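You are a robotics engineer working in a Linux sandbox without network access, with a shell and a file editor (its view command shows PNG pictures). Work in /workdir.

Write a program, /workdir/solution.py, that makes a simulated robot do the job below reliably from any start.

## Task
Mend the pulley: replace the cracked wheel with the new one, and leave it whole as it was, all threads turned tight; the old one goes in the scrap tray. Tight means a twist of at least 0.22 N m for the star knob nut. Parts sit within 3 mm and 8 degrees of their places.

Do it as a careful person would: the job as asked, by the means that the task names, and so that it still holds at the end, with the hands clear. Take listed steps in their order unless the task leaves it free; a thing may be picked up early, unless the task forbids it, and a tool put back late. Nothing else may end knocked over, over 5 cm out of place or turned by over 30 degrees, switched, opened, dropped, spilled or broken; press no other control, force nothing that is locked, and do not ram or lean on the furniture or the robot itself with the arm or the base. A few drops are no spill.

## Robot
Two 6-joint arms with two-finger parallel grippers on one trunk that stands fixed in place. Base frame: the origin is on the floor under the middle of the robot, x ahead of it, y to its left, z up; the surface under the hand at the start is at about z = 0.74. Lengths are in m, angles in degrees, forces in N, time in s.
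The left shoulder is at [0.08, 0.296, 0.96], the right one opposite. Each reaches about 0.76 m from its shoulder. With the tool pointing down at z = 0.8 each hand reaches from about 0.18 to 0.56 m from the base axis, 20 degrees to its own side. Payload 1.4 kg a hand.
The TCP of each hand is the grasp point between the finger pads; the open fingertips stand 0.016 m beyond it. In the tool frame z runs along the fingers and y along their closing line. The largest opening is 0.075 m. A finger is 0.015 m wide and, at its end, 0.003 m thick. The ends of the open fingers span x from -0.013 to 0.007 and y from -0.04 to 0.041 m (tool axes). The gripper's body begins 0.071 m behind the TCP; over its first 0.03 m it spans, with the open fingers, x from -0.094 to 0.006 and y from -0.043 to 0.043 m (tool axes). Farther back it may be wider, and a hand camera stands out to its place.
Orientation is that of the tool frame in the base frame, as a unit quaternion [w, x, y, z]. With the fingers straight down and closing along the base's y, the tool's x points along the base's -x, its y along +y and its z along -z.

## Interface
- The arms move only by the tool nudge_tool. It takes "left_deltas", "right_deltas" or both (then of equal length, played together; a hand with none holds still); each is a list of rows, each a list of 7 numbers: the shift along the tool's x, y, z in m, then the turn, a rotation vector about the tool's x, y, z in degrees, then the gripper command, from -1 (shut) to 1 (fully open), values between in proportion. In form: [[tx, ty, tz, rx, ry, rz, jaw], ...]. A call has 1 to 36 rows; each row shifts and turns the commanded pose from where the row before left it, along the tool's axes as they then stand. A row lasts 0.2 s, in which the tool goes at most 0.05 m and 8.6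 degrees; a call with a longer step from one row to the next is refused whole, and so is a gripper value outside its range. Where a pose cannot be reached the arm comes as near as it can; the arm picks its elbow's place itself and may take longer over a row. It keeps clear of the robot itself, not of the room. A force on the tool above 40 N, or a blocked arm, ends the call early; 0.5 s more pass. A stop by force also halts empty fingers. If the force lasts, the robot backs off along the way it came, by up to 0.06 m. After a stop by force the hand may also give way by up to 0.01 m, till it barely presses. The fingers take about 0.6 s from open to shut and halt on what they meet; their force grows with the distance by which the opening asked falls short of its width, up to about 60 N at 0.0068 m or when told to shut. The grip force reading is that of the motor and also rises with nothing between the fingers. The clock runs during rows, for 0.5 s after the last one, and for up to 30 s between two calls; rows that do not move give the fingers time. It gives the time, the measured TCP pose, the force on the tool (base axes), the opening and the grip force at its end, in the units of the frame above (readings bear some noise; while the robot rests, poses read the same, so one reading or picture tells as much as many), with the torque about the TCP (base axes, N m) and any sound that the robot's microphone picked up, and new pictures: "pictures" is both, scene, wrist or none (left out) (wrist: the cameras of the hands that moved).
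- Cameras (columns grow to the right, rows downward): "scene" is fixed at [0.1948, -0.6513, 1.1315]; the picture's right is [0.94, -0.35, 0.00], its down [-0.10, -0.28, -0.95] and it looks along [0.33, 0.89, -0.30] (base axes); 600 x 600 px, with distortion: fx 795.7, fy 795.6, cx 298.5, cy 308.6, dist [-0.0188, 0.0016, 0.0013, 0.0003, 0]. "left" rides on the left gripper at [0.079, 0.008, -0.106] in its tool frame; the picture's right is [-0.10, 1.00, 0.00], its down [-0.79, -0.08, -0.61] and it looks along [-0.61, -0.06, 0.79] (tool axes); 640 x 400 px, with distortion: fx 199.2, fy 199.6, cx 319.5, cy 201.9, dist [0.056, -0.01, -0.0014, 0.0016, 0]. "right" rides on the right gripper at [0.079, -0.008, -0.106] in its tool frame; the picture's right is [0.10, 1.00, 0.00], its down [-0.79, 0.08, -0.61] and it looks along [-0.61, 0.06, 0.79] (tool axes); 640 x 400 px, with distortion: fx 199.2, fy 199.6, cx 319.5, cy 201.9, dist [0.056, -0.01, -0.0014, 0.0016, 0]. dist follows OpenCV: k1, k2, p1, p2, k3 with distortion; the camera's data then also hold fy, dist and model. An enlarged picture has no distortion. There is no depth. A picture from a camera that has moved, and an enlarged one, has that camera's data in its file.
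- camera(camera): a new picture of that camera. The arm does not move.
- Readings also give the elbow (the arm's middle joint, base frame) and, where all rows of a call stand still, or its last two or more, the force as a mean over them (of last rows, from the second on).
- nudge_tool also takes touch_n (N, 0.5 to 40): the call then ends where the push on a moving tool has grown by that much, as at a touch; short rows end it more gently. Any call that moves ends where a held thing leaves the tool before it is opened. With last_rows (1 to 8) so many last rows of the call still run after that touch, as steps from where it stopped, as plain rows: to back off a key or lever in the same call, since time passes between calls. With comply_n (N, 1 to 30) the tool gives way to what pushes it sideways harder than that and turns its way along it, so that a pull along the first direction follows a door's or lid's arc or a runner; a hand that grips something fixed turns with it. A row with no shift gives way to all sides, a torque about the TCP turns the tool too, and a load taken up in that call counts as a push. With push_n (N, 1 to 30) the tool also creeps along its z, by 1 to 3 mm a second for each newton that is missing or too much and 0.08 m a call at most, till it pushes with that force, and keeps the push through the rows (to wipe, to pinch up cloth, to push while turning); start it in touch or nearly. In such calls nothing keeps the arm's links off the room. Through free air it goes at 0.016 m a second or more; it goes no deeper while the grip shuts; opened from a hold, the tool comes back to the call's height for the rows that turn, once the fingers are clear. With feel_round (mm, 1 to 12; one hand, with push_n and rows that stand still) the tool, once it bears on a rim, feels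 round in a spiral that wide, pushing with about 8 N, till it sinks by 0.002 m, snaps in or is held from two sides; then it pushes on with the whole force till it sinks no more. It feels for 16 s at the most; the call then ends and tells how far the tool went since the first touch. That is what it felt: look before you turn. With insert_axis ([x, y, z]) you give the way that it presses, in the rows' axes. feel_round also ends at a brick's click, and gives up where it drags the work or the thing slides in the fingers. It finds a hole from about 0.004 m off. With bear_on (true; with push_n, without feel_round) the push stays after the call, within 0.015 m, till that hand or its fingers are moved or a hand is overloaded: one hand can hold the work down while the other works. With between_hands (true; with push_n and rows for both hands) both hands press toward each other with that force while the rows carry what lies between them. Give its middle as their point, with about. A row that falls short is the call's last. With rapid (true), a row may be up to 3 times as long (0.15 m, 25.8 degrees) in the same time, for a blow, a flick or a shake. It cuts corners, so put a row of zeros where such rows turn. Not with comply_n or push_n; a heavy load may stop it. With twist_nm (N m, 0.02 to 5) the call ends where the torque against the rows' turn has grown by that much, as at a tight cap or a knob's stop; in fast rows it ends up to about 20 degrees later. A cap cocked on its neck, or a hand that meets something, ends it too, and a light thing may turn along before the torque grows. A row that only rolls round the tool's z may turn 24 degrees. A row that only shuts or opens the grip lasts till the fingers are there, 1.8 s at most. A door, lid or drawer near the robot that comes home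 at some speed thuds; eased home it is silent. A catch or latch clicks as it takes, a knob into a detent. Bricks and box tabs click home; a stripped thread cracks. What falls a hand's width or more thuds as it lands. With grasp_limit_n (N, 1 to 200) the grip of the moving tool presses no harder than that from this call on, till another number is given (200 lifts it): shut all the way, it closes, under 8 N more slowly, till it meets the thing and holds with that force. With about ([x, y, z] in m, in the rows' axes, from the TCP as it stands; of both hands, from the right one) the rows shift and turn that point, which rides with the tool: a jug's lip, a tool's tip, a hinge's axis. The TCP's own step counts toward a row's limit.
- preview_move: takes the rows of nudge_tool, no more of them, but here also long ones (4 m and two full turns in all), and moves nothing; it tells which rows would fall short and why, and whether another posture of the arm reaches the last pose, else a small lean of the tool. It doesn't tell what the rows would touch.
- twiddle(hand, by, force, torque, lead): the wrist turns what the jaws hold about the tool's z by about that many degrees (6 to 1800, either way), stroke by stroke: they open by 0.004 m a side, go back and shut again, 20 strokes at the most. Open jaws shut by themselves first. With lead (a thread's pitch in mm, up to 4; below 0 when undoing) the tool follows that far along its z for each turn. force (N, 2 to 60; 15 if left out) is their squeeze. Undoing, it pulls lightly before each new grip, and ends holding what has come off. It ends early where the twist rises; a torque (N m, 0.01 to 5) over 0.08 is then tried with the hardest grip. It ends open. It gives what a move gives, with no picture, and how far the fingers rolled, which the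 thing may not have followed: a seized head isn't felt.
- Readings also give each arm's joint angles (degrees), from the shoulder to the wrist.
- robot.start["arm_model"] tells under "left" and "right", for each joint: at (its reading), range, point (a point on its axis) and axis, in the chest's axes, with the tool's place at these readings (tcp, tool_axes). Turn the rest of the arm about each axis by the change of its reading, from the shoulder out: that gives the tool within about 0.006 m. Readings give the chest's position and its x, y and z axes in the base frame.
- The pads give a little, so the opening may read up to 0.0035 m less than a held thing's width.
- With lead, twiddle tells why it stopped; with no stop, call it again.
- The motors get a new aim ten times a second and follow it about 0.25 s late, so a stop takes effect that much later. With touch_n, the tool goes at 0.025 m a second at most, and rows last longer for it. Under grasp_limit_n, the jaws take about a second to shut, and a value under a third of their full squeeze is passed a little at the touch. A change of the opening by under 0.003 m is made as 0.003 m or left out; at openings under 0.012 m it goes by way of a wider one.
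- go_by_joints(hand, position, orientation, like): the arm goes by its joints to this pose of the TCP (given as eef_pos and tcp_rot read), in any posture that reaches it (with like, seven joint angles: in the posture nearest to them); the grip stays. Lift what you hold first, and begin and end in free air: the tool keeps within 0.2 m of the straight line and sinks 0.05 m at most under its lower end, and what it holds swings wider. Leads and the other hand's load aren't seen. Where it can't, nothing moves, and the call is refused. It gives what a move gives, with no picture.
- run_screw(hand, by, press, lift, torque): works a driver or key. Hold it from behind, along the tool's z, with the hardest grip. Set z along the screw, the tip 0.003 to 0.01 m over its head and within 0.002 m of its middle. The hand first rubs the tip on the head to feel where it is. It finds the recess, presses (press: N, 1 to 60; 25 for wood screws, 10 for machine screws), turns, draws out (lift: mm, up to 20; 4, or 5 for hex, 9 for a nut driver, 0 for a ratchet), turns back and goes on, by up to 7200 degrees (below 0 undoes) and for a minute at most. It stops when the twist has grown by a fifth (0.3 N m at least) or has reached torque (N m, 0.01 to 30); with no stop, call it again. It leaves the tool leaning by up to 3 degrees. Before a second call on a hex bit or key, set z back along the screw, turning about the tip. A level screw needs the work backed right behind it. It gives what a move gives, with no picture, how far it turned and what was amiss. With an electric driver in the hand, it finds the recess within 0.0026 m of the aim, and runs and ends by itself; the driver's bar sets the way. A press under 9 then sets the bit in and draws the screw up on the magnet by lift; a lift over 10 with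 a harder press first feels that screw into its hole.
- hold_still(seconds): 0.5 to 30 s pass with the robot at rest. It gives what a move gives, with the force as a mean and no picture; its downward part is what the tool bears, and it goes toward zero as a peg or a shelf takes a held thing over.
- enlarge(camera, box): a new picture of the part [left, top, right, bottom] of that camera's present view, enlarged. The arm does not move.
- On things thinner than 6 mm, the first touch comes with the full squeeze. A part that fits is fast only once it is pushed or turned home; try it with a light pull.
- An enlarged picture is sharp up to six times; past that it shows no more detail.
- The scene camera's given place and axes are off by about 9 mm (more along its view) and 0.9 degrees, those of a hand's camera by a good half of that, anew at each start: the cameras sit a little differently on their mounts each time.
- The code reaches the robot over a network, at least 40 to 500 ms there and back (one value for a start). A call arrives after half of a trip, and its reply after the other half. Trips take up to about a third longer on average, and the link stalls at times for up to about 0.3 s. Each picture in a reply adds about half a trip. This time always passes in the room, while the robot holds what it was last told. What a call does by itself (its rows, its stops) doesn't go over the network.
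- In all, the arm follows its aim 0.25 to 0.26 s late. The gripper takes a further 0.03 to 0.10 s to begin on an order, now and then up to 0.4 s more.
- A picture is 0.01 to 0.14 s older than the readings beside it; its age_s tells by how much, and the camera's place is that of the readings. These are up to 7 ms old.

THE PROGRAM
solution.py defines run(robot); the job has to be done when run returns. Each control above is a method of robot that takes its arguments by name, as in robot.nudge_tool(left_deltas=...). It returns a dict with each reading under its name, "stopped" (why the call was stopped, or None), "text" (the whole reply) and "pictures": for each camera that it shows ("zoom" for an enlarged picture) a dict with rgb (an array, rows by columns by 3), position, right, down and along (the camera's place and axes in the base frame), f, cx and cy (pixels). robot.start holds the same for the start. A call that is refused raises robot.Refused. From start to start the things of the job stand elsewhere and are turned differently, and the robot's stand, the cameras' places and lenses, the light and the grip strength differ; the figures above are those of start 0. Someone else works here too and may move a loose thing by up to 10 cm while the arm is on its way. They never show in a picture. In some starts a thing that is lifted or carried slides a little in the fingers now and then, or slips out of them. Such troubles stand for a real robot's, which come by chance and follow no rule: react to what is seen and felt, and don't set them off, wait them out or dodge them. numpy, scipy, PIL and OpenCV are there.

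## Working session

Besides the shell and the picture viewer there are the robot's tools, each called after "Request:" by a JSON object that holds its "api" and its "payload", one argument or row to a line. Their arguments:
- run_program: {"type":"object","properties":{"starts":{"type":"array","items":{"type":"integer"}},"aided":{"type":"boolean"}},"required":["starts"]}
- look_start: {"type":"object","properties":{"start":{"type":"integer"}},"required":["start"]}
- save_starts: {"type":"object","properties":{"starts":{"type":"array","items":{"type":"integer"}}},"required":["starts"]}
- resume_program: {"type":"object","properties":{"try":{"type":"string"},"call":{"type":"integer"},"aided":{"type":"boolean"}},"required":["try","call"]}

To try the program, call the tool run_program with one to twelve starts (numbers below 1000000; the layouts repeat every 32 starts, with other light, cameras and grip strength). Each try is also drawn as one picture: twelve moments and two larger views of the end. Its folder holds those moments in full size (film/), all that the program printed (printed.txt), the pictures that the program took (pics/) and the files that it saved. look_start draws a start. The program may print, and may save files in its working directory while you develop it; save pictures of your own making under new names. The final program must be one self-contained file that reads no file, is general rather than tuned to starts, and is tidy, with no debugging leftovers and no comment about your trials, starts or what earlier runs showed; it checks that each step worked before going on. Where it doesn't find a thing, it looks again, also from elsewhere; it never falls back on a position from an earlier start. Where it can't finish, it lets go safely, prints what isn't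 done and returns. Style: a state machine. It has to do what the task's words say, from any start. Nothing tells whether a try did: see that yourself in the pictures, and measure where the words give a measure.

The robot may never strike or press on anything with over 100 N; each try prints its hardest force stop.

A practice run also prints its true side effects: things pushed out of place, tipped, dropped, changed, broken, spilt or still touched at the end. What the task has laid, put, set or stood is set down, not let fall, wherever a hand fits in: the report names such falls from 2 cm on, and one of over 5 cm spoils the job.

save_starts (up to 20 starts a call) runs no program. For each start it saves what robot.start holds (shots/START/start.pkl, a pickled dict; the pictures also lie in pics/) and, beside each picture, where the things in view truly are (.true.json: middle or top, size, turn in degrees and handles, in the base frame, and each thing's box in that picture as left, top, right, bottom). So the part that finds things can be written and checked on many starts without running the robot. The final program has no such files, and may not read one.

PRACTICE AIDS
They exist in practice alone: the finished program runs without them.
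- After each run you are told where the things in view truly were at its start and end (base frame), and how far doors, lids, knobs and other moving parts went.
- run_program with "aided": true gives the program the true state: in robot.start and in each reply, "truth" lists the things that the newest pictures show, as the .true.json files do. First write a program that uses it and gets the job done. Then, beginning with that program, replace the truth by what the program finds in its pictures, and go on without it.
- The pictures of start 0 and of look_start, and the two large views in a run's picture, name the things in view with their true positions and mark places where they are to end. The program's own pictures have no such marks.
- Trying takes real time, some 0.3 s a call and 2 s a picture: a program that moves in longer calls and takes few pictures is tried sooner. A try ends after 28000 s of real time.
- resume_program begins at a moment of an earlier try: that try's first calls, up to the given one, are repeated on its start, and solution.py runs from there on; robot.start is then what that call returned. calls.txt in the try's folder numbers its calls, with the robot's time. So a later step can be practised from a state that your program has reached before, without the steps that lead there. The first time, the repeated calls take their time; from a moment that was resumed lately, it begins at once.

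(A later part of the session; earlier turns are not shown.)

```bash
cd /workdir; cat src/e_bench.py; cat src/y_debug.py
```

```text
# ----------------------------------------------------------------------------------------------
# The bench: what lies where, kept up to date by looking
# ----------------------------------------------------------------------------------------------

RESTING = spread_of(2.0, 0.1, 0.2, 3.0)
LYING = spread_of(1.5, 0.3, 2.0, 3.0)
ON_STUD = spread_of(0.5, 1.5, 1.5, 1.0)
LOOSE = spread_of(1.5, 1.5, 2.5, 3.0)


class Bench:
    def __init__(self, robot):
        self.robot = robot
        self.left, self.right = Arm(robot, "left"), Arm(robot, "right")
        self.board = Thing("board", board_slabs())
        self.base = Thing("base", base_slabs(), period=180)
        self.old_wheel = Thing("cracked wheel", wheel_slabs(29, "olive"), 0, WHEEL_SEAT, 58, 10, 9)
        self.new_wheel = Thing("new wheel", wheel_slabs(29, "white"), 0, WHEEL_SEAT, 58, 10, 9)
        self.small_wheel = Thing("small wheel", wheel_slabs(23, "black"), 1, WHEEL_SEAT)
        self.cover = Thing("cover", cover_slabs(), None, COVER_SEAT, 48, 2.5, 8.5, period=180)
        self.tray = Thing("scrap tray", tray_slabs(), waist=12, period=90)
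        self.spacers = [Thing("spacer %d" % (k + 1), spacer_slabs(), k, SPACER_SEAT, 22, 6, 4) for k in (0, 1)]
        self.washers = [Thing("washer %d" % (k + 1), washer_slabs(), k, WASHER_SEAT, 26, 2, 2) for k in (0, 1)]
        self.knobs = [Thing("knob %d" % (k + 1), knob_slabs(), k, KNOB_SEAT, 36, 14, 10, period=60) for k in (0, 1)]
        self.things = [self.board, self.base, self.old_wheel, self.new_wheel, self.small_wheel, self.cover, self.tray,
                       *self.spacers, *self.washers, *self.knobs]
        self.stack = []             # the base and what sits on its studs
        self.rest = None            # the cover's pose while it is off the block
        self.views = []             # the pictures of the last look

    def mounted(self, thing, height=None):
        """The pose of a part on its stud, at its seat unless another height is given. Stud 0 bears the large wheel."""
        along = 0.0 if thing.stud is None else STUD_OFFSET * (1 - 2 * thing.stud)
        return self.base.pose @ pose((0, along, thing.seat if height is None else height))

    def assume_whole(self, yaw=0.0):
        self.board.pose, self.base.pose = np.eye(4), upright((0, 0, 0), yaw)
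        self.stack = [self.base, self.old_wheel, self.small_wheel, self.cover, *self.spacers, *self.washers, *self.knobs]
        for thing in self.stack[1:]:
            thing.pose = self.mounted(thing)

    def solids(self, tool, gap, skip=()):
        """All that can hide something from the camera of a hand with this pose and opening."""
        solids = [(tool, planes, 1.2, None) for planes in hand_solids(gap)]
        for thing in self.things:
            if thing.known and thing not in skip:
                T = thing.pose if thing.grip is None else tool @ thing.grip
                solids += [(T, slab.planes, 0.5 if thing is self.board else 1.0, slab) for slab in thing.solids]
        return solids

    def look(self, arm, at=None, times=1.0):
        """Take a picture, and one enlarged so many times about the point `at`, and place the hand by them."""
        if times <= 1.3 and arm.fresh and self.views and self.views[0].rgb is arm.fresh["rgb"] and self.views[0].gap:
            return
        self.views = [arm.snapshot()]
        if times > 1.3:
            self.views.append(arm.enlarged(self.views[0], apply(inverse(arm.camera), at), times))
        fit = self.fit_hand(arm, [self.board], arm.spread())
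        if fit.support < 0.65 and fit.count > 60:
            arm.unsettle(4.0)
            fit = self.fit_hand(arm, [self.board], arm.spread())
        if fit.support >= 0.5:
            arm.learn(fit)
        if arm.load is not None:
            arm.load.pose = arm.tool @ arm.load.grip
        for view in self.views:
            view.tool, view.gap, view.camera = arm.tool, arm.gap, arm.camera @ self.creep(view)
        if fit.support < 0.7: log('   (look %.2f %d)' % (fit.support, fit.count))

    def creep(self, view):
        """How the camera moved between the first picture of a look and this one."""
        return inverse(self.views[0].told) @ view.told

    def fit_hand(self, arm, marks, spread):
        placed = [(thing.pose, slab) for thing in marks for slab in thing.slabs]

        def shots(tool):
            camera = tool @ inverse(arm.mount)
            edges = visible_edges(placed, camera[:3, 3], self.solids(tool, arm.gap))
            return [(view, camera @ self.creep(view), edges) for view in self.views]
        return fit_pose(shots, arm.tool, spread, sign=-1, rounds=2 if np.trace(spread) < 8 else 5)

    def fit_things(self, things, prior, spread, rounds=3):
        """Fit things to the pictures of the last look as one rigid whole; `prior` is a pose of the first."""
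        offsets = [np.eye(4)] + [inverse(things[0].pose) @ thing.pose for thing in things[1:]]
        others = [self.solids(view.tool, view.gap, skip=things) for view in self.views]
        if len(things) == 1 and not things[0].period:
            spread = held_fixed(spread, np.r_[0, 0, 0, prior[:3, 2]])

        def shots(T):
            own = [(T @ at, slab.planes, 0.3, slab) for thing, at in zip(things, offsets) for slab in thing.solids]
            placed = [(T @ at, slab) for thing, at in zip(things, offsets) for slab in thing.slabs]
            return [(view, view.camera, visible_edges(placed, view.camera[:3, 3], own + solids))
                    for view, solids in zip(self.views, others)]
        return fit_pose(shots, prior, spread, rounds=rounds)

    def fit_block(self):
        """Follow the block, which has a little play between its cleats."""
        plates = [thing for thing in (self.base, self.cover) if thing in self.stack]
        level = upright((*self.base.place[:2], 0), yaw_of(self.base.pose))
        fit = self.fit_things(plates, level, spread_of(0.7, 0.1, 0.1, 0.6), rounds=2)
        if fit.support > 0.5:
            change = fit.pose @ inverse(self.base.pose)
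            for thing in self.stack:
                thing.pose = fit.pose if thing is self.base else change @ thing.pose

    def watch_load(self, arm, closely=True):
        """Look at how the load sits in the fingers.

        One view tells distance poorly, so the distance is kept unless the thing is seen to have slid.
        """
        thing = arm.load
        self.look(arm, thing.middle, min(2.5, 115 / thing.radius) if closely else 1.0)
        sight = unit(thing.middle - arm.camera[:3, 3])
        fit = self.fit_things([thing], thing.pose, held_fixed(LOOSE, np.r_[sight, 0, 0, 0]))
        change = difference(fit.pose, thing.pose)
        if fit.support < 0.6 or norm(change[:3]) > 1.5 or norm(change[3:5]) > 5:
            if not closely:
                return self.watch_load(arm)
            for prior, spread in ((fit.pose, LOOSE), (thing.pose, spread_of(5, 5, 10, 10))):
                slid = self.fit_things([thing], prior, spread, rounds=4)
                log('      slid? %.2f against %.2f' % (slid.support, fit.support), difference(slid.pose, thing.pose))
                fit = slid if slid.support > fit.support + 0.05 else fit
        log('   load', '%.2f %d' % (fit.support, fit.count), fit.pose[:3, 3], 'change', difference(fit.pose, thing.pose), tru(self, thing))
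        if fit.support > 0.5:
            thing.pose, thing.grip = fit.pose, inverse(arm.tool) @ fit.pose

    def sight(self, arm, thing, spread=None, closely=True):
        """Look at a thing and tell whether it is about where it was; one that is hidden is taken to be."""
        if spread is None:
            spread = RESTING if thing.flat else LYING
        self.look(arm, thing.middle, min(3.0, 110 / thing.radius) if closely else 1.0)
        if thing in self.stack:
            self.fit_block()
        fit = self.fit_things([thing], thing.pose, spread)
        if fit.count < 20 * len(self.views):
            log('   hidden', thing.name, fit.count, tru(self, thing))
            return True
        if fit.support < 0.7:
            shifted_off = self.fit_things([thing], thing.pose, spread + spread_of(3, 0, 0, 10))
            fit = shifted_off if shifted_off.support > fit.support + 0.03 else fit
        log('   sight', thing.name, '%.2f %d' % (fit.support, fit.count), fit.pose[:3, 3], 'lean %.1f' % lean_of(fit.pose), tru(self, thing))
        if fit.support < 0.62 and not closely:
            return self.sight(arm, thing, spread)
        if fit.support < (0.4 if norm(fit.pose[:3, 3] - thing.place) < 1.5 else 0.5):
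            return False
        thing.pose = upright((*fit.pose[:2, 3], thing.place[2]), yaw_of(fit.pose)) if spread is RESTING else fit.pose
        return True

    def expect(self, arm, thing, spread=None, closely=True):
        if not self.sight(arm, thing, spread, closely):
            thing.lost = True
            raise Trouble("the %s is not where it should be" % thing.name)

    def lying_about(self):
        return [thing for thing in self.things[2:] if thing.known and thing.grip is None and thing not in self.stack]

    def in_sight(self, arm, tool, thing):
        """Whether the hand's camera sees most of a thing while the tool has this pose."""
        camera, points = tool @ inverse(arm.mount), apply(thing.pose, thing.vertices)
        local = apply(inverse(camera), points)
        seen = self.views[0].shows(local, self.views[0].project(local))
        seen &= unhidden(points, camera[:3, 3], self.solids(tool, arm.gap, skip=[thing, self.board]))
        return seen.mean() > 0.6 and unit(thing.middle - camera[:3, 3])[2] < -0.5

    def take_stock(self, arm, things):
        """See that those of the things that are in sight have not been moved."""
        for thing in things:
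            if self.in_sight(arm, arm.tool, thing):
                self.expect(arm, thing, closely=False)

    def calibrate(self, arm):
        """Find where the fingers are in the hand's camera."""
        shots = []
        for opening in (16.0, FULL_OPENING):
            arm.set_jaw(opening, picture=True)
            view = arm.snapshot()
            shots += [(view, arm.gap), (arm.enlarged(view, arm.mount[:3, 3], 3.5), arm.gap)]
        fit = fit_fingers(shots, arm.mount)
        log('calibrate %.2f' % fit.support, difference(fit.pose, arm.mount))
        if fit.support < 0.7:
            return False
        arm.mount = fit.pose
        return True

    def find_block(self, arm):
        """Set up the board frame from one picture of the hand's camera, trying several guesses at the wrist's error."""
        self.views = [arm.snapshot()]
        trials = []
        for wrist in ((0, 0), (4, 0), (-4, 0), (0, 4), (0, -4), (8, 0), (-8, 0)):
            arm.start_over(np.eye(4), wrist)
            for middle in red_patches(self.views[0], arm.camera, BOARD_HEIGHT + 35)[:2]:
                arm.board = pose((*middle, BOARD_HEIGHT))
                trials.append((self.first_fit(arm), arm.board, wrist))
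                log('   first fit %.2f %d' % (trials[-1][0].support, trials[-1][0].count), middle, wrist)
            if any(fit.support > 0.69 for fit, _, _ in trials):
                break
        if not any(fit.support > 0.6 for fit, _, _ in trials):
            arm.start_over(np.eye(4))
            return False
        fit, board, wrist = max(trials, key=lambda trial: trial[0].support)
        arm.start_over(board, wrist)
        arm.learn(fit)
        return True

    def first_fit(self, arm):
        """Fit the hand's pose, given that the block is seen within a few millimetres of where it is expected."""
        tool, spread = arm.tool, arm.spread()
        lever = np.c_[np.eye(3), np.radians(np.cross(np.eye(3), [0, 0, 35] - tool[:3, 3])).T]
        sight = unit([0, 0, 35] - arm.camera[:3, 3])
        seen = lever.T @ (np.eye(3) - np.outer(sight, sight)) @ lever / 6.0 ** 2
        return self.fit_hand(arm, [self.board, self.base, self.cover], np.linalg.inv(np.linalg.inv(spread) + seen))


import pickle, time
np.set_printoptions(precision=2, suppress=True, linewidth=170)
_LOG = open('log.txt', 'w')
_N = [0]
def log(*a):
    print(*a, file=_LOG); _LOG.flush()
    if a and a[0] in ('==', '!!TROUBLE') and _B[0] is not None and _B[0].robot is not None:
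        _N[0] += 1; b = _B[0]
        save_state(b, 'st%03d_%s.pkl' % (_N[0], a[1] if a[0] == '==' else 'trouble'))
        if a[0] != '==':
            import traceback; print(''.join(traceback.format_exc().splitlines(True)[-9:]), file=_LOG)
            try: overlay(b, getattr(b, _B[1]), 'trouble')
            except Exception: pass
            _T.append(str(a[2]))
            if len(_T) > 2 and len(set(_T[-3:])) == 1 and 'slipped' not in _T[-1] or len(_T) > 1 and _T[-1] == _T[-2] and 'nowhere' in _T[-1]: raise RuntimeError('same trouble again')
_T = []
def tru(b, thing):
    r = b.robot
    if r is None or not getattr(r, 'truth', None): return ''
    key = {'cracked wheel': 'cracked', 'new wheel': 'new wh', 'scrap tray': 'scrap tray'}.get(thing.name, thing.name.split()[0])
    c = [(np.array(t['centre']) * 1000 - r.origin - (0, 0, thing.height / 2) * np.array(t['tilt'] < 10), t) for t in r.truth if 'centre' in t and key in t['name']]
    if not c: return 'TRUE -'
    p, t = min(c, key=lambda c: norm(c[0] - thing.place) if thing.pose is not None else 0)
    return 'TRUE %s t%.0f' % (np.round(p, 1), t['tilt'])
def overlay(b, arm, name, things=None, k=1):
    ims = []
    things = [t for t in (things or b.things) if t.pose is not None]
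    for v in b.views[:2]:
        if v.camera is None: continue
        cam = v.camera
        im = cv2.resize(v.rgb, None, fx=k, fy=k, interpolation=cv2.INTER_CUBIC)[:, :, ::-1].copy()
        for t in things:
            e = visible_edges([(t.pose, s) for s in t.slabs], cam[:3, 3], b.solids(v.tool, v.gap))
            for u in v.project(apply(inverse(cam), e.at)):
                if abs(u).max() < 5000: im[int(np.clip((u[1]+.5)*k, 0, len(im)-1)), int(np.clip((u[0]+.5)*k, 0, im.shape[1]-1))] = (0, 255, 0) if t is b.board else (255, 255, 0)
        ims.append(cv2.copyMakeBorder(im, 0, 400*k-len(im), 0, 640*k-im.shape[1], 0))
    _N[0] += 1
    if ims: cv2.imwrite('o%03d_%s.png' % (_N[0], name), np.hstack(ims))
def save_state(b, name='state.pkl'):
    log('STATE', name, 'call', getattr(b.robot, 'n', None), 't %.0f cpu %.0f' % (getattr(b.robot, 'time', 0), time.process_time()))
    r = b.robot; b.robot = b.left.robot = b.right.robot = None
    rep = b.left.reply, b.right.reply
    b.left.reply = b.right.reply = None
    import copy
    def plain(o):
        return {k: v for k, v in o.__dict__.items() if k not in ('slabs', 'solids', 'vertices', 'chain', 'load', 'robot', 'reply', 'fresh')}
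    d = dict(rest=b.rest, step=b.step.name, tight=[t.name for t in b.tight], started=[t.name for t in b.started], truth=getattr(r, 'truth', None), origin=getattr(r, 'origin', None), stack=[t.name for t in b.stack], things=[plain(t) for t in b.things], arms=[dict(plain(a), load=a.load and a.load.name) for a in (b.left, b.right)],
             chains=[a.chain.__dict__ for a in (b.left, b.right)], views=[{k: v for k, v in w.__dict__.items() if k != 'image'} for w in b.views])
    pickle.dump(d, open(name, 'wb'))
    b.robot = b.left.robot = b.right.robot = r
    b.left.reply, b.right.reply = rep
def load_state(robot, path):
    d = pickle.load(open(path, 'rb'))
    start = pickle.load(open('/workdir/shots/0/start.pkl', 'rb'))
    class Fake: pass
    f = Fake(); f.start = start
    b = top_class()(f); b.robot = robot
    for t, s in zip(b.things, d['things']):
        for k in ('pose', 'grip', 'lost'): setattr(t, k, s.get(k))
    b.step = State[d.get('step', 'SURVEY')]; b.tight = [t for t in b.things if t.name in d.get('tight', [])]
    b.started = [t for t in b.things if t.name in d.get('started', [])]
    b.rest = d.get('rest', upright((0, RAIL_Y, RAIL_TOP)))
    b.true, b.origin = d.get('truth'), d.get('origin')
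    if robot is not None and b.origin is not None: robot.origin = b.origin
    b.stack = [t for n in d['stack'] for t in b.things if t.name == n]
    for a, s, c in zip((b.left, b.right), d['arms'], d['chains']):
        a.__dict__.update(s); a.robot = robot; a.chain.__dict__.update(c)
        a.load = next((t for t in b.things if t.name == s['load']), None)
    b.views = []
    for w in d['views']:
        v = View.__new__(View); v.unclaimed = None; v.__dict__.update(w); v.image = cv2.GaussianBlur(v.rgb.astype(np.float32), (0, 0), 0.7); b.views.append(v)
        if 'camera' not in w:
            a = b.right if b.left.parked else b.left
            v.tool, v.gap, v.camera = a.tool, a.gap, a.camera @ b.creep(v)
    return b
def top_class():
    return Job
class Counted:
    def __init__(self, robot, n=0):
        self.r, self.n, self.start, self.Refused = robot, n, robot.start, robot.Refused
        self.truth, self.origin, self.time = None, None, 0
        self.note(robot.start)
    def note(self, out):
        t = out.get('truth')
        self.time = out.get('time', self.time)
        if t:
            self.truth = t.get('things', []) if isinstance(t, dict) else t
            for x in self.truth:
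                if 'board' in x['name'] and self.origin is None: self.origin = np.array(x['centre']) * 1000 - (45, 0, 0)
    def __getattr__(self, name):
        def call(**k):
            out = getattr(self.r, name)(**k); self.n += 1; self.note(out)
            if out.get('sound') or (out.get('stopped') and 'torque grew' not in out['stopped']): log('   !! call', self.n, out.get('stopped'), out.get('sound'))
            return out
        return call
def resumed(robot, path, call, state=None):
    b = load_state(Counted(robot, call), path); _B[0] = b
    first = State[state] if state else b.step
    b.survey = lambda: first
    return b
_spot = Retrieval.spot
def _spotted(self, thing, around, reach, least, fallen=True):
    if self.robot is not None and _weak[0] < 40:
        _weak[0] += 1
        save_state(self, 'spot%d.pkl' % _weak[0]); pickle.dump((thing.name, around, reach, fallen), open('spot%d.args' % _weak[0], 'wb'))
    return _spot(self, thing, around, reach, least, fallen)
_weak = [0]
Retrieval.spot = _spotted
def guarded(f):
    def run(robot):
        import traceback
        try: f(robot)
        except Exception as e:
            log(traceback.format_exc()); print('EXC', repr(e)[:200])
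            b = _B[0]
            save_state(b, 'exc.pkl'); overlay(b, b.left if _B[1] == 'left' else b.right, 'exc')
    return run
_B = [None, 'left']
_look = Bench.look
def _noted(self, arm, *a, **k):
    _B[:] = self, arm.side
    return _look(self, arm, *a, **k)
Bench.look = _noted

def with_drops(rng, chances, most):
    """practice only: open the fingers in mid-carry now and then"""
    run0, left = Arm.run, list(most)
    def run(self, rows, picture=False, **k):
        far = norm(np.sum([r[:3] for r in rows], axis=0)) * 1000 if rows else 0
        kind = int(self.load is not None and self.load.name == 'cover')
        if self.load is not None and far > 45 and len(rows) > 4 and 'twist_nm' not in k and left[kind] and rng.random() < chances[kind]:
            left[kind] -= 1; n = int(rng.integers(0, len(rows) - 1)); log('   DROP', self.load.name, 'row', n, 'of', len(rows))
            jaw = self.jaw; self.jaw = min(self.load.width + 9, 75)
            rows = rows[:n + 3]
            for r in rows[n:]: r[6] = 2 * self.jaw / 75 - 1
            rows += [[0, 0, 0, 0, 0, 0, rows[-1][6]]] * 3
            self.take(self.robot.nudge_tool(**{self.side + "_deltas": rows}, pictures="none"))
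            self.aim = self.aim0
            for r in rows: self.aim = self.aim @ pose(np.array(r[:3]) * 1000, turn(r[3:6]))
            if self.reply['stopped']: self.aim = self.reading.copy()
            self.jaw = jaw; rows = []
        try: return run0(self, rows, picture, **k)
        finally: self.aim0 = self.aim.copy()
    Arm.run = run
```

```bash
cd /workdir; cat src/f_hands.py
```

```text
# ----------------------------------------------------------------------------------------------
# Handling: paths, grips, setting down, and lowering onto the studs
# ----------------------------------------------------------------------------------------------

TILTS = (14, 18, 22, 26, 30, 34)
CRUISE = 30.0           # at this height a hand passes over any loose part
FEELING = ((0, 0), (0, 0), (0, 0), (-1.2, 0), (1.2, 0), (0, 1.2), (0, -1.2))    # where a stud is felt for, in turn


class Hands(Bench):
    def obstacles(self, skip=()):
        """(pose, upright slab, height of its top) for everything that a hand could run into."""
        found = []
        for thing in self.things:
            for slab in thing.solids if thing.pose is not None and thing.grip is None and thing not in skip else []:
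                corners = apply(thing.pose, slab.vertices)
                if thing.flat:
                    found.append((thing.pose, slab, corners[:, 2].max()))
                else:
                    shadow = Slab(corners[ConvexHull(corners[:, :2]).vertices, :2], 0, 1, slab.colour, hollow=True)
                    found.append((np.eye(4), shadow, corners[:, 2].max()))
        return found

    def floor_at(self, points, skip=(), margin=0.0):
        """The height of the highest thing under each point, or within a margin of it."""
        floor = np.where(self.board.slabs[0].distance(points) < margin, 0.0, TABLE)
        for T, slab, top in self.obstacles(skip):
            floor = np.where(slab.distance(apply(inverse(T), points)) < margin, np.maximum(floor, top), floor)
        return floor

    @staticmethod
    def body(arm):
        """Points on the hand and its load, in the tool frame."""
        if arm.load is None:
            return hand_points(arm.jaw)
        skin = arm.load.skin[::4]
        return np.vstack([hand_points(arm.gap), apply(arm.load.grip, np.vstack([skin, skin * (0.4, 0.4, 1)]))])

    @staticmethod
    def headroom(points, obstacles, margin=12.0, lowest=CRUISE):
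        """How far these points have to rise to pass over everything."""
        rise = lowest - points[:, 2].min()
        for T, slab, top in obstacles:
            near = slab.distance(apply(inverse(T), points)) < margin
            if near.any():
                rise = max(rise, top + margin - points[near, 2].min())
        return max(rise, 0.0)

    @staticmethod
    def clearance(points, obstacles):
        """The least gap between these points and anything that they would have to come down beside."""
        gap = 50.0
        for T, slab, top in obstacles:
            low = points[points[:, 2] < top - 0.5]
            if len(low):
                gap = min(gap, slab.distance(apply(inverse(T), low)).min())
        return gap

    def glide(self, arm, goal, picture=True):
        """Go to a pose, or to the lowest free one above it, as low as what lies on the way allows."""
        body, obstacles, start = self.body(arm), self.obstacles(), arm.tool
        way = difference(goal, start)
        count = max(1, math.ceil(norm(way[:2]) / 14), math.ceil(norm(way[3:]) / 6))
        path = [between(start, goal, k / count) for k in range(count + 1)]
        needs = np.array([tool[2, 3] + self.headroom(apply(tool, body), obstacles) for tool in path])
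        apart = np.abs(np.arange(count + 1) - np.arange(count + 1)[:, None])
        heights = (needs - 12 * np.maximum(apart - 1, 0)).max(1)
        if not arm.rise_to(heights[0] - 2):
            raise Trouble("the %s hand could not rise" % arm.side)
        path = [shifted(tool, (0, 0, height - tool[2, 3])) for tool, height in zip(path, heights)]
        if arm.travel(path[1:] + [shifted(goal, (0, 0, needs[-1] - goal[2, 3]))], stride=20, picture=picture):
            raise Trouble("the %s hand was stopped on its way" % arm.side)

    @staticmethod
    def swing_to(arm, point):
        """The heading that the arm has of itself at a point."""
        away = point[:2] - apply(inverse(arm.board), arm.chain.points[0])[:2]
        return math.degrees(math.atan2(away[1], away[0]))

    def side_pose(self, arm, x, y, z, heading):
        """A pose given in the base frame for the left arm, mirrored for the right one."""
        sign = 1 if arm is self.left else -1
        return inverse(arm.board) @ pose((x, sign * y, z), attitude(sign * heading, 0))

    def park(self, arm):
        """Take a hand up and away to its own side."""
        if not arm.parked:
            arm.rise_to(125)
            way = [self.side_pose(arm, 290, 300, 930, 0), self.side_pose(arm, 160, 470, 900, 55)]
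            arm.parked = not arm.travel(way, stride=28)

    def use(self, arm):
        """Give the board to one arm."""
        self.park(self.right if arm is self.left else self.left)
        if arm.parked:
            arm.parked = False
            arm.travel([self.side_pose(arm, 290, 300, 930, 0)], stride=28)
        return arm

    def overlook(self, arm, point, height=160.0, turns=(0,)):
        """Look down on a point of the board from a height, turned aside if the arm allows."""
        swing = self.swing_to(arm, point)
        for back in np.arange(0.3 * height, 400, 25):
            for heading, tilt in ((swing + turned, tilt) for turned in turns for tilt in (10, 16, 22, 28)):
                tool = pose(np.r_[point[:2], height] - turn([0, 0, heading]) @ (back, 0, 0), attitude(heading, tilt))
                if arm.ease(tool) > 8:
                    if arm.jaw != FULL_OPENING and arm.load is None:
                        arm.set_jaw(FULL_OPENING)
                    self.glide(arm, tool)
                    return
        raise Trouble("the %s hand cannot look there" % arm.side)

    @staticmethod
    def opening_for(thing):
        return min(thing.width + 18, FULL_OPENING)

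    @staticmethod
    def gripping(thing, T, heading, tilt):
        """The tool's pose for a good grip on an upright thing with the pose T."""
        return reaching(apply(T, (0, 0, thing.waist)), thing.depth, heading, tilt)

    def merit(self, arm, thing, tool, lift=45.0):
        """How much room a grip leaves the open fingers, and how much reach it leaves the arm; below 0 too little."""
        room = self.clearance(apply(tool, hand_points(self.opening_for(thing))), self.obstacles(skip=[thing]))
        return room if room < 0 else min(room, 10.0, 0.7 * arm.ease(tool), 0.7 * arm.ease(shifted(tool, lift * UP)) + 2)

    def best_way(self, arm, thing, T, tilt):
        """(merit, heading) of the best way for the fingers to hold an upright thing with the pose T."""
        swing = self.swing_to(arm, T[:3, 3])
        turns = (0, 15, -15, 30, -30, 45, -45, 60, -60, 80, -80)
        if thing is self.cover:
            turns = [wrap(yaw_of(T) - yaw_of(self.base.pose) - 90 - swing)]
        lift = max(45.0, STUD_TOP + 14 - T[2, 3]) if norm(T[:2, 3]) < 60 else 45.0
        best = (-np.inf, swing)
        for turned in turns:
            if best[0] < 10 - abs(turned) / 100:
                tool = self.gripping(thing, T, swing + turned, tilt)
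                best = max(best, (self.merit(arm, thing, tool, lift) - abs(turned) / 100, swing + turned))
        return best

    def plan_grip(self, arm, thing, goal):
        """(merit, tool pose) of a grip on an upright thing that suits both its place and its goal."""
        plans = []
        for tilt in TILTS:
            merit, heading = self.best_way(arm, thing, thing.pose, tilt)
            plans.append((min(merit, self.best_way(arm, thing, goal, tilt)[0]) - (tilt - TILTS[0]) / 40, heading, tilt))
        merit, heading, tilt = max(plans)
        return merit, self.gripping(thing, thing.pose, heading, tilt)

    def choose_rest(self):
        """Settle where the cover lies while it is off the block: across the two rails, and within easy reach."""
        rests = [upright((-near, RAIL_Y - 0.6 * near, RAIL_TOP), yaw_of(self.base.pose)) for near in (0, 8, 16, 24)]
        self.rest = max(rests, key=lambda rest: min(4.0, self.best_way(self.left, self.cover, rest, TILTS[0])[0]))

    def room_at(self, points, thing):
        """How far points lie from all other things and from the cover's rest."""
        others = self.obstacles([thing]) + [(self.rest, self.cover.slabs[-1], RAIL_TOP)]
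        return np.min([slab.distance(apply(inverse(T), points)) for T, slab, _ in others], axis=0)

    def free_spot(self, thing, near, arms):
        """A free place on the board, or else on the table before it, that all these arms reach, close to a point."""
        before = BOARD_X[0] - thing.radius - 26
        xs, ys = np.meshgrid(np.r_[before, np.arange(BOARD_X[0] + thing.radius + 16, 100, 10)], np.arange(-330, 331, 10))
        spots = np.c_[xs.ravel(), ys.ravel(), np.where(xs.ravel() == before, TABLE, 0.0)]
        spots = spots[self.room_at(spots, thing) > thing.radius + 24]
        costs = np.linalg.norm(spots[:, :2] - near[:2], axis=1) + 2 * np.maximum(spots[:, 0] + 60, 0) - 8 * spots[:, 2]
        tried = []
        for spot in spots[np.argsort(costs)]:
            if all(norm(spot - other) > 25 for other in tried):
                tried.append(spot)
                if all(self.best_way(arm, thing, pose(spot), 26)[0] > 6 for arm in arms):
                    return pose(spot)
        raise Trouble("there is no room for the %s" % thing.name)

    def neighbours(self, thing, T):
        """The loose things that may have been shoved into the way of a thing with the pose T."""
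        return [other for other in self.lying_about() if other is not thing
                and norm(other.place[:2] - T[:2, 3]) < 110 + other.radius + thing.radius]

    def pick(self, arm, thing, merit, tool):
        """Take a thing in the fingers with the tool at this pose, and lift it clear."""
        log('pick', thing.name, arm.side, 'merit %.1f heading %.0f tilt %.0f' % (merit, heading_of(tool), tilt_of(tool)))
        if merit < 0:
            raise Trouble("the %s cannot be reached" % thing.name)
        middle, yaw, flat, on_block = thing.middle, yaw_of(thing.pose), thing.flat, thing in self.stack

        def grip(above=0.0):
            turned = wrap(yaw_of(thing.pose) - yaw, 180) if thing is self.cover else 0.0
            return shifted(swung(tool, middle, turned), thing.middle - middle + above * UP)
        if arm.jaw != self.opening_for(thing):
            arm.set_jaw(self.opening_for(thing))
        over = thing.top - apply(tool, hand_points(arm.jaw))[:, 2].min()
        self.glide(arm, grip(over + 22))
        self.expect(arm, thing, closely=False)
        self.take_stock(arm, self.neighbours(thing, thing.pose))
        arm.home_in(grip(over + 3), 1.5, 3.0, 2.0)
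        self.expect(arm, thing)
        arm.home_in(grip(), 1.2, 1.5, 0.8)
        log('   at', difference(arm.tool, grip()), 'F', arm.force)
        self.close_on(arm, thing, picture=True)
        self.note_grip(arm, spread_of(2.0, 0.1, 1.5, 3.0) if flat else LOOSE)
        resting = thing.pose
        if not arm.rise_to(arm.tool[2, 3] + (STUD_TOP + 4 - thing.place[2] if on_block else 8)):
            self.press_down(arm, resting, None)
            self.let_go(arm)
            thing.lost = True
            raise Trouble("the %s does not lift" % thing.name)

    def note_grip(self, arm, spread):
        """See how the load sits in the fingers while it still rests where it lay."""
        thing, resting = arm.load, arm.load.pose
        self.look(arm, thing.middle, min(2.5, 115 / thing.radius))
        fit = self.fit_things([thing], resting, spread)
        log('   gripped %.2f' % fit.support, difference(fit.pose, resting))
        thing.pose = fit.pose if fit.support > 0.5 else resting
        thing.grip = inverse(arm.tool) @ thing.pose

    def close_on(self, arm, thing, **options):
        arm.set_jaw(0, **options)
        log('   gap %.1f' % arm.gap)
        if not thing.width - 5 < arm.gap < thing.width + 2.5:
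            arm.set_jaw(self.opening_for(thing))
            thing.lost = True
            raise Trouble("the fingers missed the %s" % thing.name)
        thing.grip, arm.load = inverse(arm.tool) @ thing.pose, thing
        thing.grip[1, 3] -= apply(thing.grip, (0, 0, thing.waist))[1]
        if thing in self.stack:
            self.stack.remove(thing)

    def let_go(self, arm):
        thing, arm.load = arm.load, None
        thing.grip = None
        arm.set_jaw(self.opening_for(thing))

    def holding_at(self, arm, T, heading=None):
        """The tool's pose that puts its load at T. An upright, round load is turned to suit a heading."""
        tool = T @ inverse(arm.load.grip)
        if heading is None or arm.load is self.cover:
            return tool
        return swung(tool, T[:3, 3], wrap(heading - heading_of(tool)))

    def press_down(self, arm, goal, heading):
        """Lower the load until it bears on something. Tells how high above the goal that is."""
        for _ in range(16):
            tool = self.holding_at(arm, goal, heading)
            above = arm.tool[2, 3] - tool[2, 3]
            if arm.force[2] > PRESSING or arm.strain[2] < -14 or (above < 0.3 and arm.force[2] > 2) or above < -3:
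                break
            step = arm.correction(tool)
            step[2] = -np.clip(above + 1.5, 3, 8)
            arm.gently(step)
            log('   down', arm.load.place, 'F', arm.force, 'strain', arm.strain[:3])
        return arm.load.place[2] - goal[2, 3]

    def lay_down(self, arm, goal, heading=None):
        """Put the load down at a pose and take the hand up."""
        thing, hover = arm.load, self.holding_at(arm, shifted(goal, max(CRUISE - goal[2, 3], 22) * UP), heading)
        unseen = [other for other in self.neighbours(thing, goal) if not self.in_sight(arm, hover, other)]
        lookouts = [shifted(hover, (x, 0, z)) for z in (40, 80) for x in (0, 50, -50) if unseen]
        shown = [sum(self.in_sight(arm, tool, other) for other in unseen) * (arm.ease(tool) > 3) for tool in lookouts]
        if any(shown):
            self.glide(arm, lookouts[np.argmax(shown)])
            self.take_stock(arm, unseen)
        self.glide(arm, hover)
        self.watch_load(arm, closely=False)
        self.take_stock(arm, self.neighbours(thing, goal))
        arm.home_in(self.holding_at(arm, shifted(goal, 9 * UP), heading), 2.5, 4.0, 3.0)
        if self.press_down(arm, goal, heading) > 6:
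            raise Trouble("something is in the way of the %s" % thing.name)
        self.let_go(arm)
        arm.rise_to(thing.top + 30)

    def set_down(self, arm, goal):
        """Put the load down upright, and see that it stands there."""
        thing = arm.load
        self.lay_down(arm, goal, self.best_way(arm, thing, goal, tilt_of(arm.tool))[1])
        thing.pose = upright((*thing.place[:2], goal[2, 3]), yaw_of(thing.pose))
        self.expect(arm, thing, closely=False)

    def rest_for(self, thing, near, arm):
        return self.rest if thing is self.cover else self.free_spot(thing, near, [arm])

    def take(self, arm, thing, goal):
        self.pick(self.use(arm), thing, *self.plan_grip(arm, thing, goal))

    def move(self, arm, thing, goal):
        self.take(arm, thing, goal)
        self.set_down(arm, goal)

    def line_up(self, arm, heading):
        """Hold the load a little over the tip of its stud."""
        self.glide(arm, self.holding_at(arm, self.mounted(arm.load, STUD_TOP + 12), heading))
        self.watch_load(arm, closely=False)
        self.fit_block()
        arm.home_in(self.holding_at(arm, self.mounted(arm.load, STUD_TOP + 6), heading), 2.0, 2.0, 2.0)

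    def lower_onto(self, arm, heading, seat, aside):
        """Lower the lined-up load along its stud, aiming a little aside. Tells whether it got down to this seat."""
        thing = arm.load
        self.watch_load(arm)
        self.fit_block()
        tip, goal = (shifted(self.mounted(thing, height), (*aside, 0)) for height in (STUD_TOP + 0.5, seat))
        arm.creep_down(self.holding_at(arm, tip, heading))
        if self.press_down(arm, goal, heading) > 1.2 or thing in self.knobs:
            self.watch_load(arm)
            self.fit_block()
        miss = difference(thing.pose, self.mounted(thing, seat))
        log('   landed', miss[:3], 'aside', aside)
        return miss[2] < (1.2 if thing in self.knobs else 2.0) and norm(miss[:2]) < 5

    def slip_on(self, arm):
        """Put the load on the block, down to its seat, and see that it sits there."""
        thing = arm.load
        _, heading = self.best_way(arm, thing, self.mounted(thing), tilt_of(arm.tool))
        self.line_up(arm, heading)
        for aside in FEELING:
            if self.lower_onto(arm, heading, thing.seat, aside):
                break
            arm.rise_to(arm.tool[2, 3] + STUD_TOP + 3 - thing.place[2])
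        else:
            raise Trouble("the %s does not go on" % thing.name)
        self.let_go(arm)
        thing.pose = self.mounted(thing)
        self.stack.append(thing)
        arm.rise_to(STUD_TOP + 28)
        self.expect(arm, thing, ON_STUD)
        log('   seated', difference(thing.pose, self.mounted(thing)))
        if not self.seated(thing):
            thing.lost = True
            raise Trouble("the %s does not sit right" % thing.name)
        thing.pose = upright((*thing.place[:2], thing.seat), yaw_of(thing.pose))

    def seated(self, thing):
        miss = difference(thing.pose, self.mounted(thing))
        return thing in self.stack and norm(miss[:2]) < 2.5 and abs(miss[2]) < 2.0 and lean_of(thing.pose) < 5
```

```bash
cd /workdir; cat src/a_geom.py src/b_model.py
```

```text
import collections
import enum
import itertools
import math

import cv2
import numpy as np
from scipy.spatial import ConvexHull
from scipy.spatial.transform import Rotation

# ----------------------------------------------------------------------------------------------
# Rigid poses (4 x 4 matrices; millimetres and degrees throughout)
# ----------------------------------------------------------------------------------------------

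UP = np.array([0.0, 0.0, 1.0])


def turn(rotvec):
    return Rotation.from_rotvec(np.radians(rotvec)).as_matrix()


def rotvec(R):
    return np.degrees(Rotation.from_matrix(R).as_rotvec())


def pose(p=(0, 0, 0), R=None):
    T = np.eye(4)
    T[:3, 3] = p
    if R is not None:
        T[:3, :3] = R
    return T


def upright(p, yaw=0.0):
    return pose(p, turn([0, 0, yaw]))


def inverse(T):
    return pose(-T[:3, :3].T @ T[:3, 3], T[:3, :3].T)


def apply(T, points):
    return np.asarray(points, float) @ T[:3, :3].T + T[:3, 3]


def moved(T, step):
    """T shifted by step[:3] and turned about its own origin by step[3:], in the outer axes."""
    return pose(T[:3, 3] + step[:3], turn(step[3:]) @ T[:3, :3])


def shifted(T, shift):
    return pose(T[:3, 3] + shift, T[:3, :3])


def difference(A, B):
    """The step that moves B to A."""
    return np.r_[A[:3, 3] - B[:3, 3], rotvec(A[:3, :3] @ B[:3, :3].T)]


def between(A, B, share):
    return moved(A, difference(B, A) * share)


def unit(v):
    v = np.asarray(v, float)
    return v / np.maximum(np.linalg.norm(v, axis=-1, keepdims=True), 1e-12)


def norm(v):
    return float(np.linalg.norm(v))


def wrap(angle, period=360.0):
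    return (angle + period / 2) % period - period / 2


def yaw_of(T):
    return math.degrees(math.atan2(T[1, 0] - T[0, 1], T[0, 0] + T[1, 1]))


def lean_of(T):
    return math.degrees(math.acos(np.clip(T[2, 2], -1, 1)))


# ----------------------------------------------------------------------------------------------
# Shapes: every thing is a stack of slabs, each an outline drawn up between two heights
# ----------------------------------------------------------------------------------------------

def circle(radius, lobes=0, depth=0.0):
    a = np.linspace(0, 2 * np.pi, 72, endpoint=False)
    r = radius - depth * (1 - np.cos(lobes * a)) / 2
    return np.c_[r * np.cos(a), r * np.sin(a)]


def oblong(x, y, size_x, size_y, corner):
    points = []
    for k, (sx, sy) in enumerate([(1, 1), (-1, 1), (-1, -1), (1, -1)]):
        a = np.radians(np.linspace(0, 90, 7 if corner > 2 else 2) + 90 * k)
        points.append(np.c_[x + sx * (size_x / 2 - corner) + corner * np.cos(a),
                            y + sy * (size_y / 2 - corner) + corner * np.sin(a)])
    return np.vstack(points)


def hull_planes(points):
    return np.unique(np.round(ConvexHull(points).equations, 6), axis=0)


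class Slab:
    """`hole` marks an inner outline, of which only the rim is looked for. Holes and hollow slabs hide nothing."""

    def __init__(self, outline, low, high, colour, bevel=0.0, hole=False, spacing=2.0, seen=True, hollow=False):
        self.low, self.high, self.colour, self.bevel = low, high, colour, bevel
        self.hole, self.seen, self.corners = hole, seen, outline
        sides = np.roll(outline, -1, 0) - outline
        lengths = np.linalg.norm(sides, axis=1)
        self.corner_normals = unit(np.c_[sides[:, 1], -sides[:, 0]])
        ends = np.cumsum(lengths)
        at = (np.arange(max(16, int(ends[-1] / spacing))) + 0.5)
        at *= ends[-1] / len(at)
        k = np.searchsorted(ends, at)
        self.points = outline[k] + sides[k] * (1 - (ends[k] - at) / lengths[k])[:, None]
        self.normals = self.corner_normals[k]
        coarse = outline[::3] if len(outline) > 40 else outline
        self.vertices = np.vstack([np.c_[coarse, np.full(len(coarse), z)] for z in (low, high)])
        self.planes = None if hole or hollow else hull_planes(self.vertices)

    def distance(self, points):
        """How far points lie outside the outline, seen from above."""
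        return (points[:, :2] @ self.corner_normals.T - (self.corners * self.corner_normals).sum(1)).max(1)

    def edges(self, eye):
        """Points on the edges facing `eye`: places, directions, outward ways, and which are outlines."""
        found = []
        flat = np.c_[self.normals, np.zeros(len(self.normals))]
        along = np.cross(UP, flat)
        side_seen = ((eye[:2] - self.points) * self.normals).sum(1) > 0
        for z, sign in ((self.high, 1), (self.low, -1)):
            face_seen = (eye[2] - z) * sign > 0
            at = np.c_[self.points, np.full(len(self.points), z)]
            across = unit(np.cross(along, at - eye))
            middle = unit(flat + sign * UP)
            if self.hole:
                if face_seen:
                    across *= np.sign((across * flat).sum(1))[:, None]
                    found.append((at, along, across, np.zeros(len(at), bool)))
                continue
            across *= np.sign((across * (flat if face_seen else middle)).sum(1))[:, None]
            rim = side_seen != face_seen
            at = at + self.bevel * (np.where(rim[:, None], across, middle) - flat - sign * UP)
            keep = side_seen | face_seen
            found.append((at[keep], along[keep], across[keep], rim[keep]))
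        if not self.hole and self.high - self.low > 3:
            front = ((eye[:2] - self.corners) * self.corner_normals).sum(1) > 0
            heights = np.arange(self.low + 1.5, self.high - 1.0, 2.0)
            for k in np.nonzero(front != np.roll(front, 1))[0]:
                at = np.c_[np.tile(self.corners[k], (len(heights), 1)), heights]
                across = unit(np.cross(UP, at - eye))
                across *= np.sign(across[:, :2] @ (self.corner_normals[k] + self.corner_normals[k - 1]))[:, None]
                found.append((at, np.tile(UP, (len(at), 1)), across, np.ones(len(at), bool)))
        if not found:
            return np.zeros((0, 3)), np.zeros((0, 3)), np.zeros((0, 3)), np.zeros(0, bool)
        return tuple(np.concatenate(part) for part in zip(*found))


def hidden(planes, eye, points, margin):
    """Which of the sight lines from `eye` to `points` pass through the convex solid `planes`."""
    start = planes[:, :3] @ eye + planes[:, 3] - margin
    rays = points - eye
    rate = rays @ planes[:, :3].T
    with np.errstate(divide="ignore", invalid="ignore"):
        cross = -start / rate
    enter = np.where(rate < 0, cross, -np.inf).max(1)
    leave = np.where(rate >= 0, cross, np.inf).min(1)
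    return (enter < leave) & (leave > 0) & (enter < 1 - (2.5 * abs(margin) + 0.8) / np.linalg.norm(rays, axis=1))


# ----------------------------------------------------------------------------------------------
# The things of the job. The board frame has its origin on the board, under the block's middle.
# ----------------------------------------------------------------------------------------------

BOARD_HEIGHT, TABLE = 749.0, -9.0
BOARD_X = (-115.0, 205.0)
STUD_OFFSET, STUD_TOP = 36.0, 57.0
WHEEL_SEAT, SPACER_SEAT, COVER_SEAT, WASHER_SEAT, KNOB_SEAT = 9.0, 29.5, 42.0, 47.0, 51.0
RAIL_Y, RAIL_TOP = 220.0, 10.0
TRAY_FLOOR = 4.0


def batten(x, y, size_x, size_y, height, spacing=2.5):
    return Slab(oblong(x, y, size_x, size_y, 0.01), 0.0, height, "wood", spacing=spacing)


def board_slabs():
    slabs = [Slab(oblong(sum(BOARD_X) / 2, 0, BOARD_X[1] - BOARD_X[0] - 0.6, 780, 0.01), -9, 0, "board", spacing=12)]
    for sign in (1, -1):
        slabs += [batten(30.4, sign * 37.5, 10.9, 34.7, 6.6), batten(-30.4, sign * 37.5, 10.9, 34.7, 6.6),
                  batten(0, sign * 76.4, 35.6, 10.9, 6.6), batten(135.1 + sign * 6, 0, 3.5, 179.7, 7.3, 7),
                  batten(0, RAIL_Y + sign * 40, 79.7, 7.5, 9.4, 3.5)]
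    return slabs


def base_slabs():
    slabs = [Slab(oblong(0, 0, 48, 140, 12), 0, 4.8, "red", 0.3, spacing=2.5)]
    for y in (STUD_OFFSET, -STUD_OFFSET):
        slabs += [Slab(circle(11) + [0, y], 4.8, 9, "steel", 0.3), Slab(circle(6) + [0, y], 9, 41.5, "steel", seen=False),
                  Slab(circle(3.9) + [0, y], 41.5, STUD_TOP, "steel", 1.2)]
    return slabs


def ring(radius, height, colour, spacing=2.0):
    return Slab(circle(radius), height, height, colour, hole=True, spacing=spacing)


def wheel_slabs(radius, colour):
    return [Slab(circle(radius - 1), 0, 1, colour, spacing=3.5), Slab(circle(radius), 1, 4, colour, spacing=3.5),
            Slab(circle(radius - 6), 4, 16, colour, seen=False), Slab(circle(radius), 16, 19, colour, spacing=3.5),
            Slab(circle(radius - 1.4), 19, 19.6, colour, seen=False), ring(7.7, 20, "bore"), ring(12.2, 20, "steel"),
            ring(radius * 0.8, 20, "bore", 3.5), ring(radius - 1, 20, colour, 2.5)]


def spacer_slabs():
    return [Slab(circle(6.7), 11, 11, "bore", hole=True), Slab(circle(11), 0, 12, "brass", 0.5, spacing=1.5)]


def cover_slabs():
    holes = [Slab(circle(5) + [0, y], 4.8, 4.8, "steel", hole=True) for y in (STUD_OFFSET, -STUD_OFFSET)]
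    return holes + [Slab(oblong(0, 0, 48, 140, 12), 0.1, 4.8, "red", 0.3)]


def washer_slabs():
    return [Slab(circle(5.1), 3.8, 3.8, "steel", hole=True), Slab(circle(13), 0, 4, "steel", 0.3, spacing=1.5)]


def knob_slabs():
    return [ring(4.2, 0, "bore", 1.5), Slab(circle(10), 0, 7.9, "black", 0.3, spacing=1.5),
            Slab(circle(17.85, 6, 2.35), 7.9, 21, "black", 0.6, spacing=1.5),
            Slab(circle(5.1, 6, 0.7), 21, 21, "bore", hole=True)]


def tray_slabs():
    walls = [Slab(oblong(53.5 * x, 53.5 * y, 110 - 107 * abs(x), 110 - 107 * abs(y), 0.01), 0, 25, "yellow", seen=False)
             for x, y in ((1, 0), (-1, 0), (0, 1), (0, -1))]
    return walls + [Slab(oblong(0, 0, 110, 110, 12), 0, TRAY_FLOOR, "yellow", seen=False),
                    Slab(oblong(0, 0, 109.4, 109.4, 12), 0, 25, "yellow", 0.5, spacing=4, hollow=True)]


class Thing:
    """A rigid thing, with its origin in the middle of its underside."""

    def __init__(self, name, slabs, stud=None, seat=0.0, width=0.0, waist=0.0, depth=0.0, period=0.0):
        self.name, self.slabs = name, slabs
        self.stud, self.seat = stud, seat       # where it belongs on the block: on which stud, and how high
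        self.width, self.waist = width, waist   # how wide it is between the fingers, and at what height
        self.depth = depth                      # how far below its waist the fingertips reach in a good grip
        self.period = period                    # the turn after which it looks the same; 0 if it is round
        self.height = max(slab.high for slab in slabs)
        self.radius = max(np.linalg.norm(slab.corners, axis=1).max() for slab in slabs)
        self.solids = [slab for slab in slabs if slab.planes is not None and slab.colour != "board"]
        self.colour = self.solids[0].colour
        self.vertices = np.vstack([slab.vertices for slab in self.solids])
        self.skin = np.vstack([np.c_[slab.points, np.full(len(slab.points), height)]
                               for slab in self.solids for height in (slab.low, slab.high)])
        self.pose = None                        # in the board frame, as last known
        self.grip = None                        # in the tool frame, while a hand holds it
        self.lost = False                       # whether it has to be looked for

    @property
    def known(self):
        return self.pose is not None and not self.lost

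    @property
    def place(self):
        return self.pose[:3, 3].copy()

    @property
    def middle(self):
        return apply(self.pose, (0, 0, self.waist))

    @property
    def top(self):
        return apply(self.pose, self.vertices)[:, 2].max()

    @property
    def flat(self):
        """Whether it lies level and the right way up."""
        return lean_of(self.pose) < 8 and np.ptp(self.vertices[:, :2] @ self.pose[2, :2]) < 3.5

    def lying(self, point, R):
        """Its pose with the axes R, its middle over a point and its lowest part at that point's height."""
        return pose(np.r_[point[:2] - R[:2, 2] * self.waist, point[2] - (self.vertices @ R[2]).min()], R)


# A finger's cross-sections in the tool frame: z, front x, back x, thickness.
FINGER = [(16.0, -5.9, 3.55, 2.03), (14.5, -8.6, 5.0, 2.44), (-11.8, -30.1, 4.7, 7.3),
          (-30.0, -41.2, 4.5, 15.0), (-71.0, -80.0, 5.0, 36.0)]


def finger_rings(gap, side):
    inner = gap / 2 + 0.3
    return np.array([[[front, side * inner, z], [back, side * inner, z],
                      [back, side * (inner + thick), z], [front, side * (inner + thick), z]]
                     for z, front, back, thick in FINGER])


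def hand_solids(gap):
    """The gripper as convex solids in the tool frame."""
    solids = [hull_planes([[x, y, z] for x in (-94, 12) for y in (-75, 75) for z in (-64, -200)])]
    for side in (1, -1):
        rings = finger_rings(gap, side)
        solids += [hull_planes(np.vstack(rings[a:b])) for a, b in ((0, 3), (2, 4), (3, 5))]
    return solids


def finger_outline(gap, eye):
    """Points on the outline of both fingers' lower parts as seen from `eye`, all in the tool frame."""
    found, solids = [], []
    for side in (1, -1):
        rings = finger_rings(gap, side)
        for a, b, count in zip(rings, rings[1:], (3, 16, 8)):
            middle = (a.mean(0) + b.mean(0)) / 2
            solids.append(hull_planes(np.vstack([a, b])))
            normals = unit(np.cross(np.roll(a, -1, 0) - a, b - a))
            normals *= np.sign(((a - middle) * normals).sum(1))[:, None]
            front = ((eye - a) * normals).sum(1) > 0
            lines = [(a[k], b[k], count) for k in range(4) if front[k] != front[k - 1]]
            if a[0, 2] == FINGER[0][0]:
                lines += [(a[k], a[(k + 1) % 4], 5) for k in range(4) if front[k]]
            for p, q, n in lines:
                at = p + (q - p) * ((np.arange(n) + 0.5) / n)[:, None]
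                out = unit(np.cross(q - p, at - eye))
                out *= np.sign(((at - middle) * out).sum(1))[:, None]
                found.append((at, np.tile(unit(q - p), (n, 1)), out))
    at, along, out = (np.concatenate(part) for part in zip(*found))
    free = ~np.any([hidden(planes, eye, at + 0.7 * out, 0.0) for planes in solids], axis=0)
    return at[free], along[free], out[free]


def hand_points(gap):
    """Points on the side of the gripper and its camera that faces the work, in the tool frame."""
    points = [[x, y, -71] for x in np.linspace(-94, 6, 7) for y in np.linspace(-43, 43, 6)]
    points += [[x, y, -101] for x in np.linspace(-94, 20, 6) for y in (-65, 65)]
    points += [[x, y, z] for x, z in ((45, -100), (68, -88), (88, -98), (104, -112), (112, -130)) for y in (-30, 0, 30)]
    for side in (1, -1):
        rings = finger_rings(gap, side)
        for a, b in zip(rings, rings[1:]):
            for share in (0, 0.33, 0.66):
                ring = a + (b - a) * share
                points += [*ring, (ring[0] + ring[1]) / 2, (ring[2] + ring[3]) / 2]
    return np.array(points, float)
```

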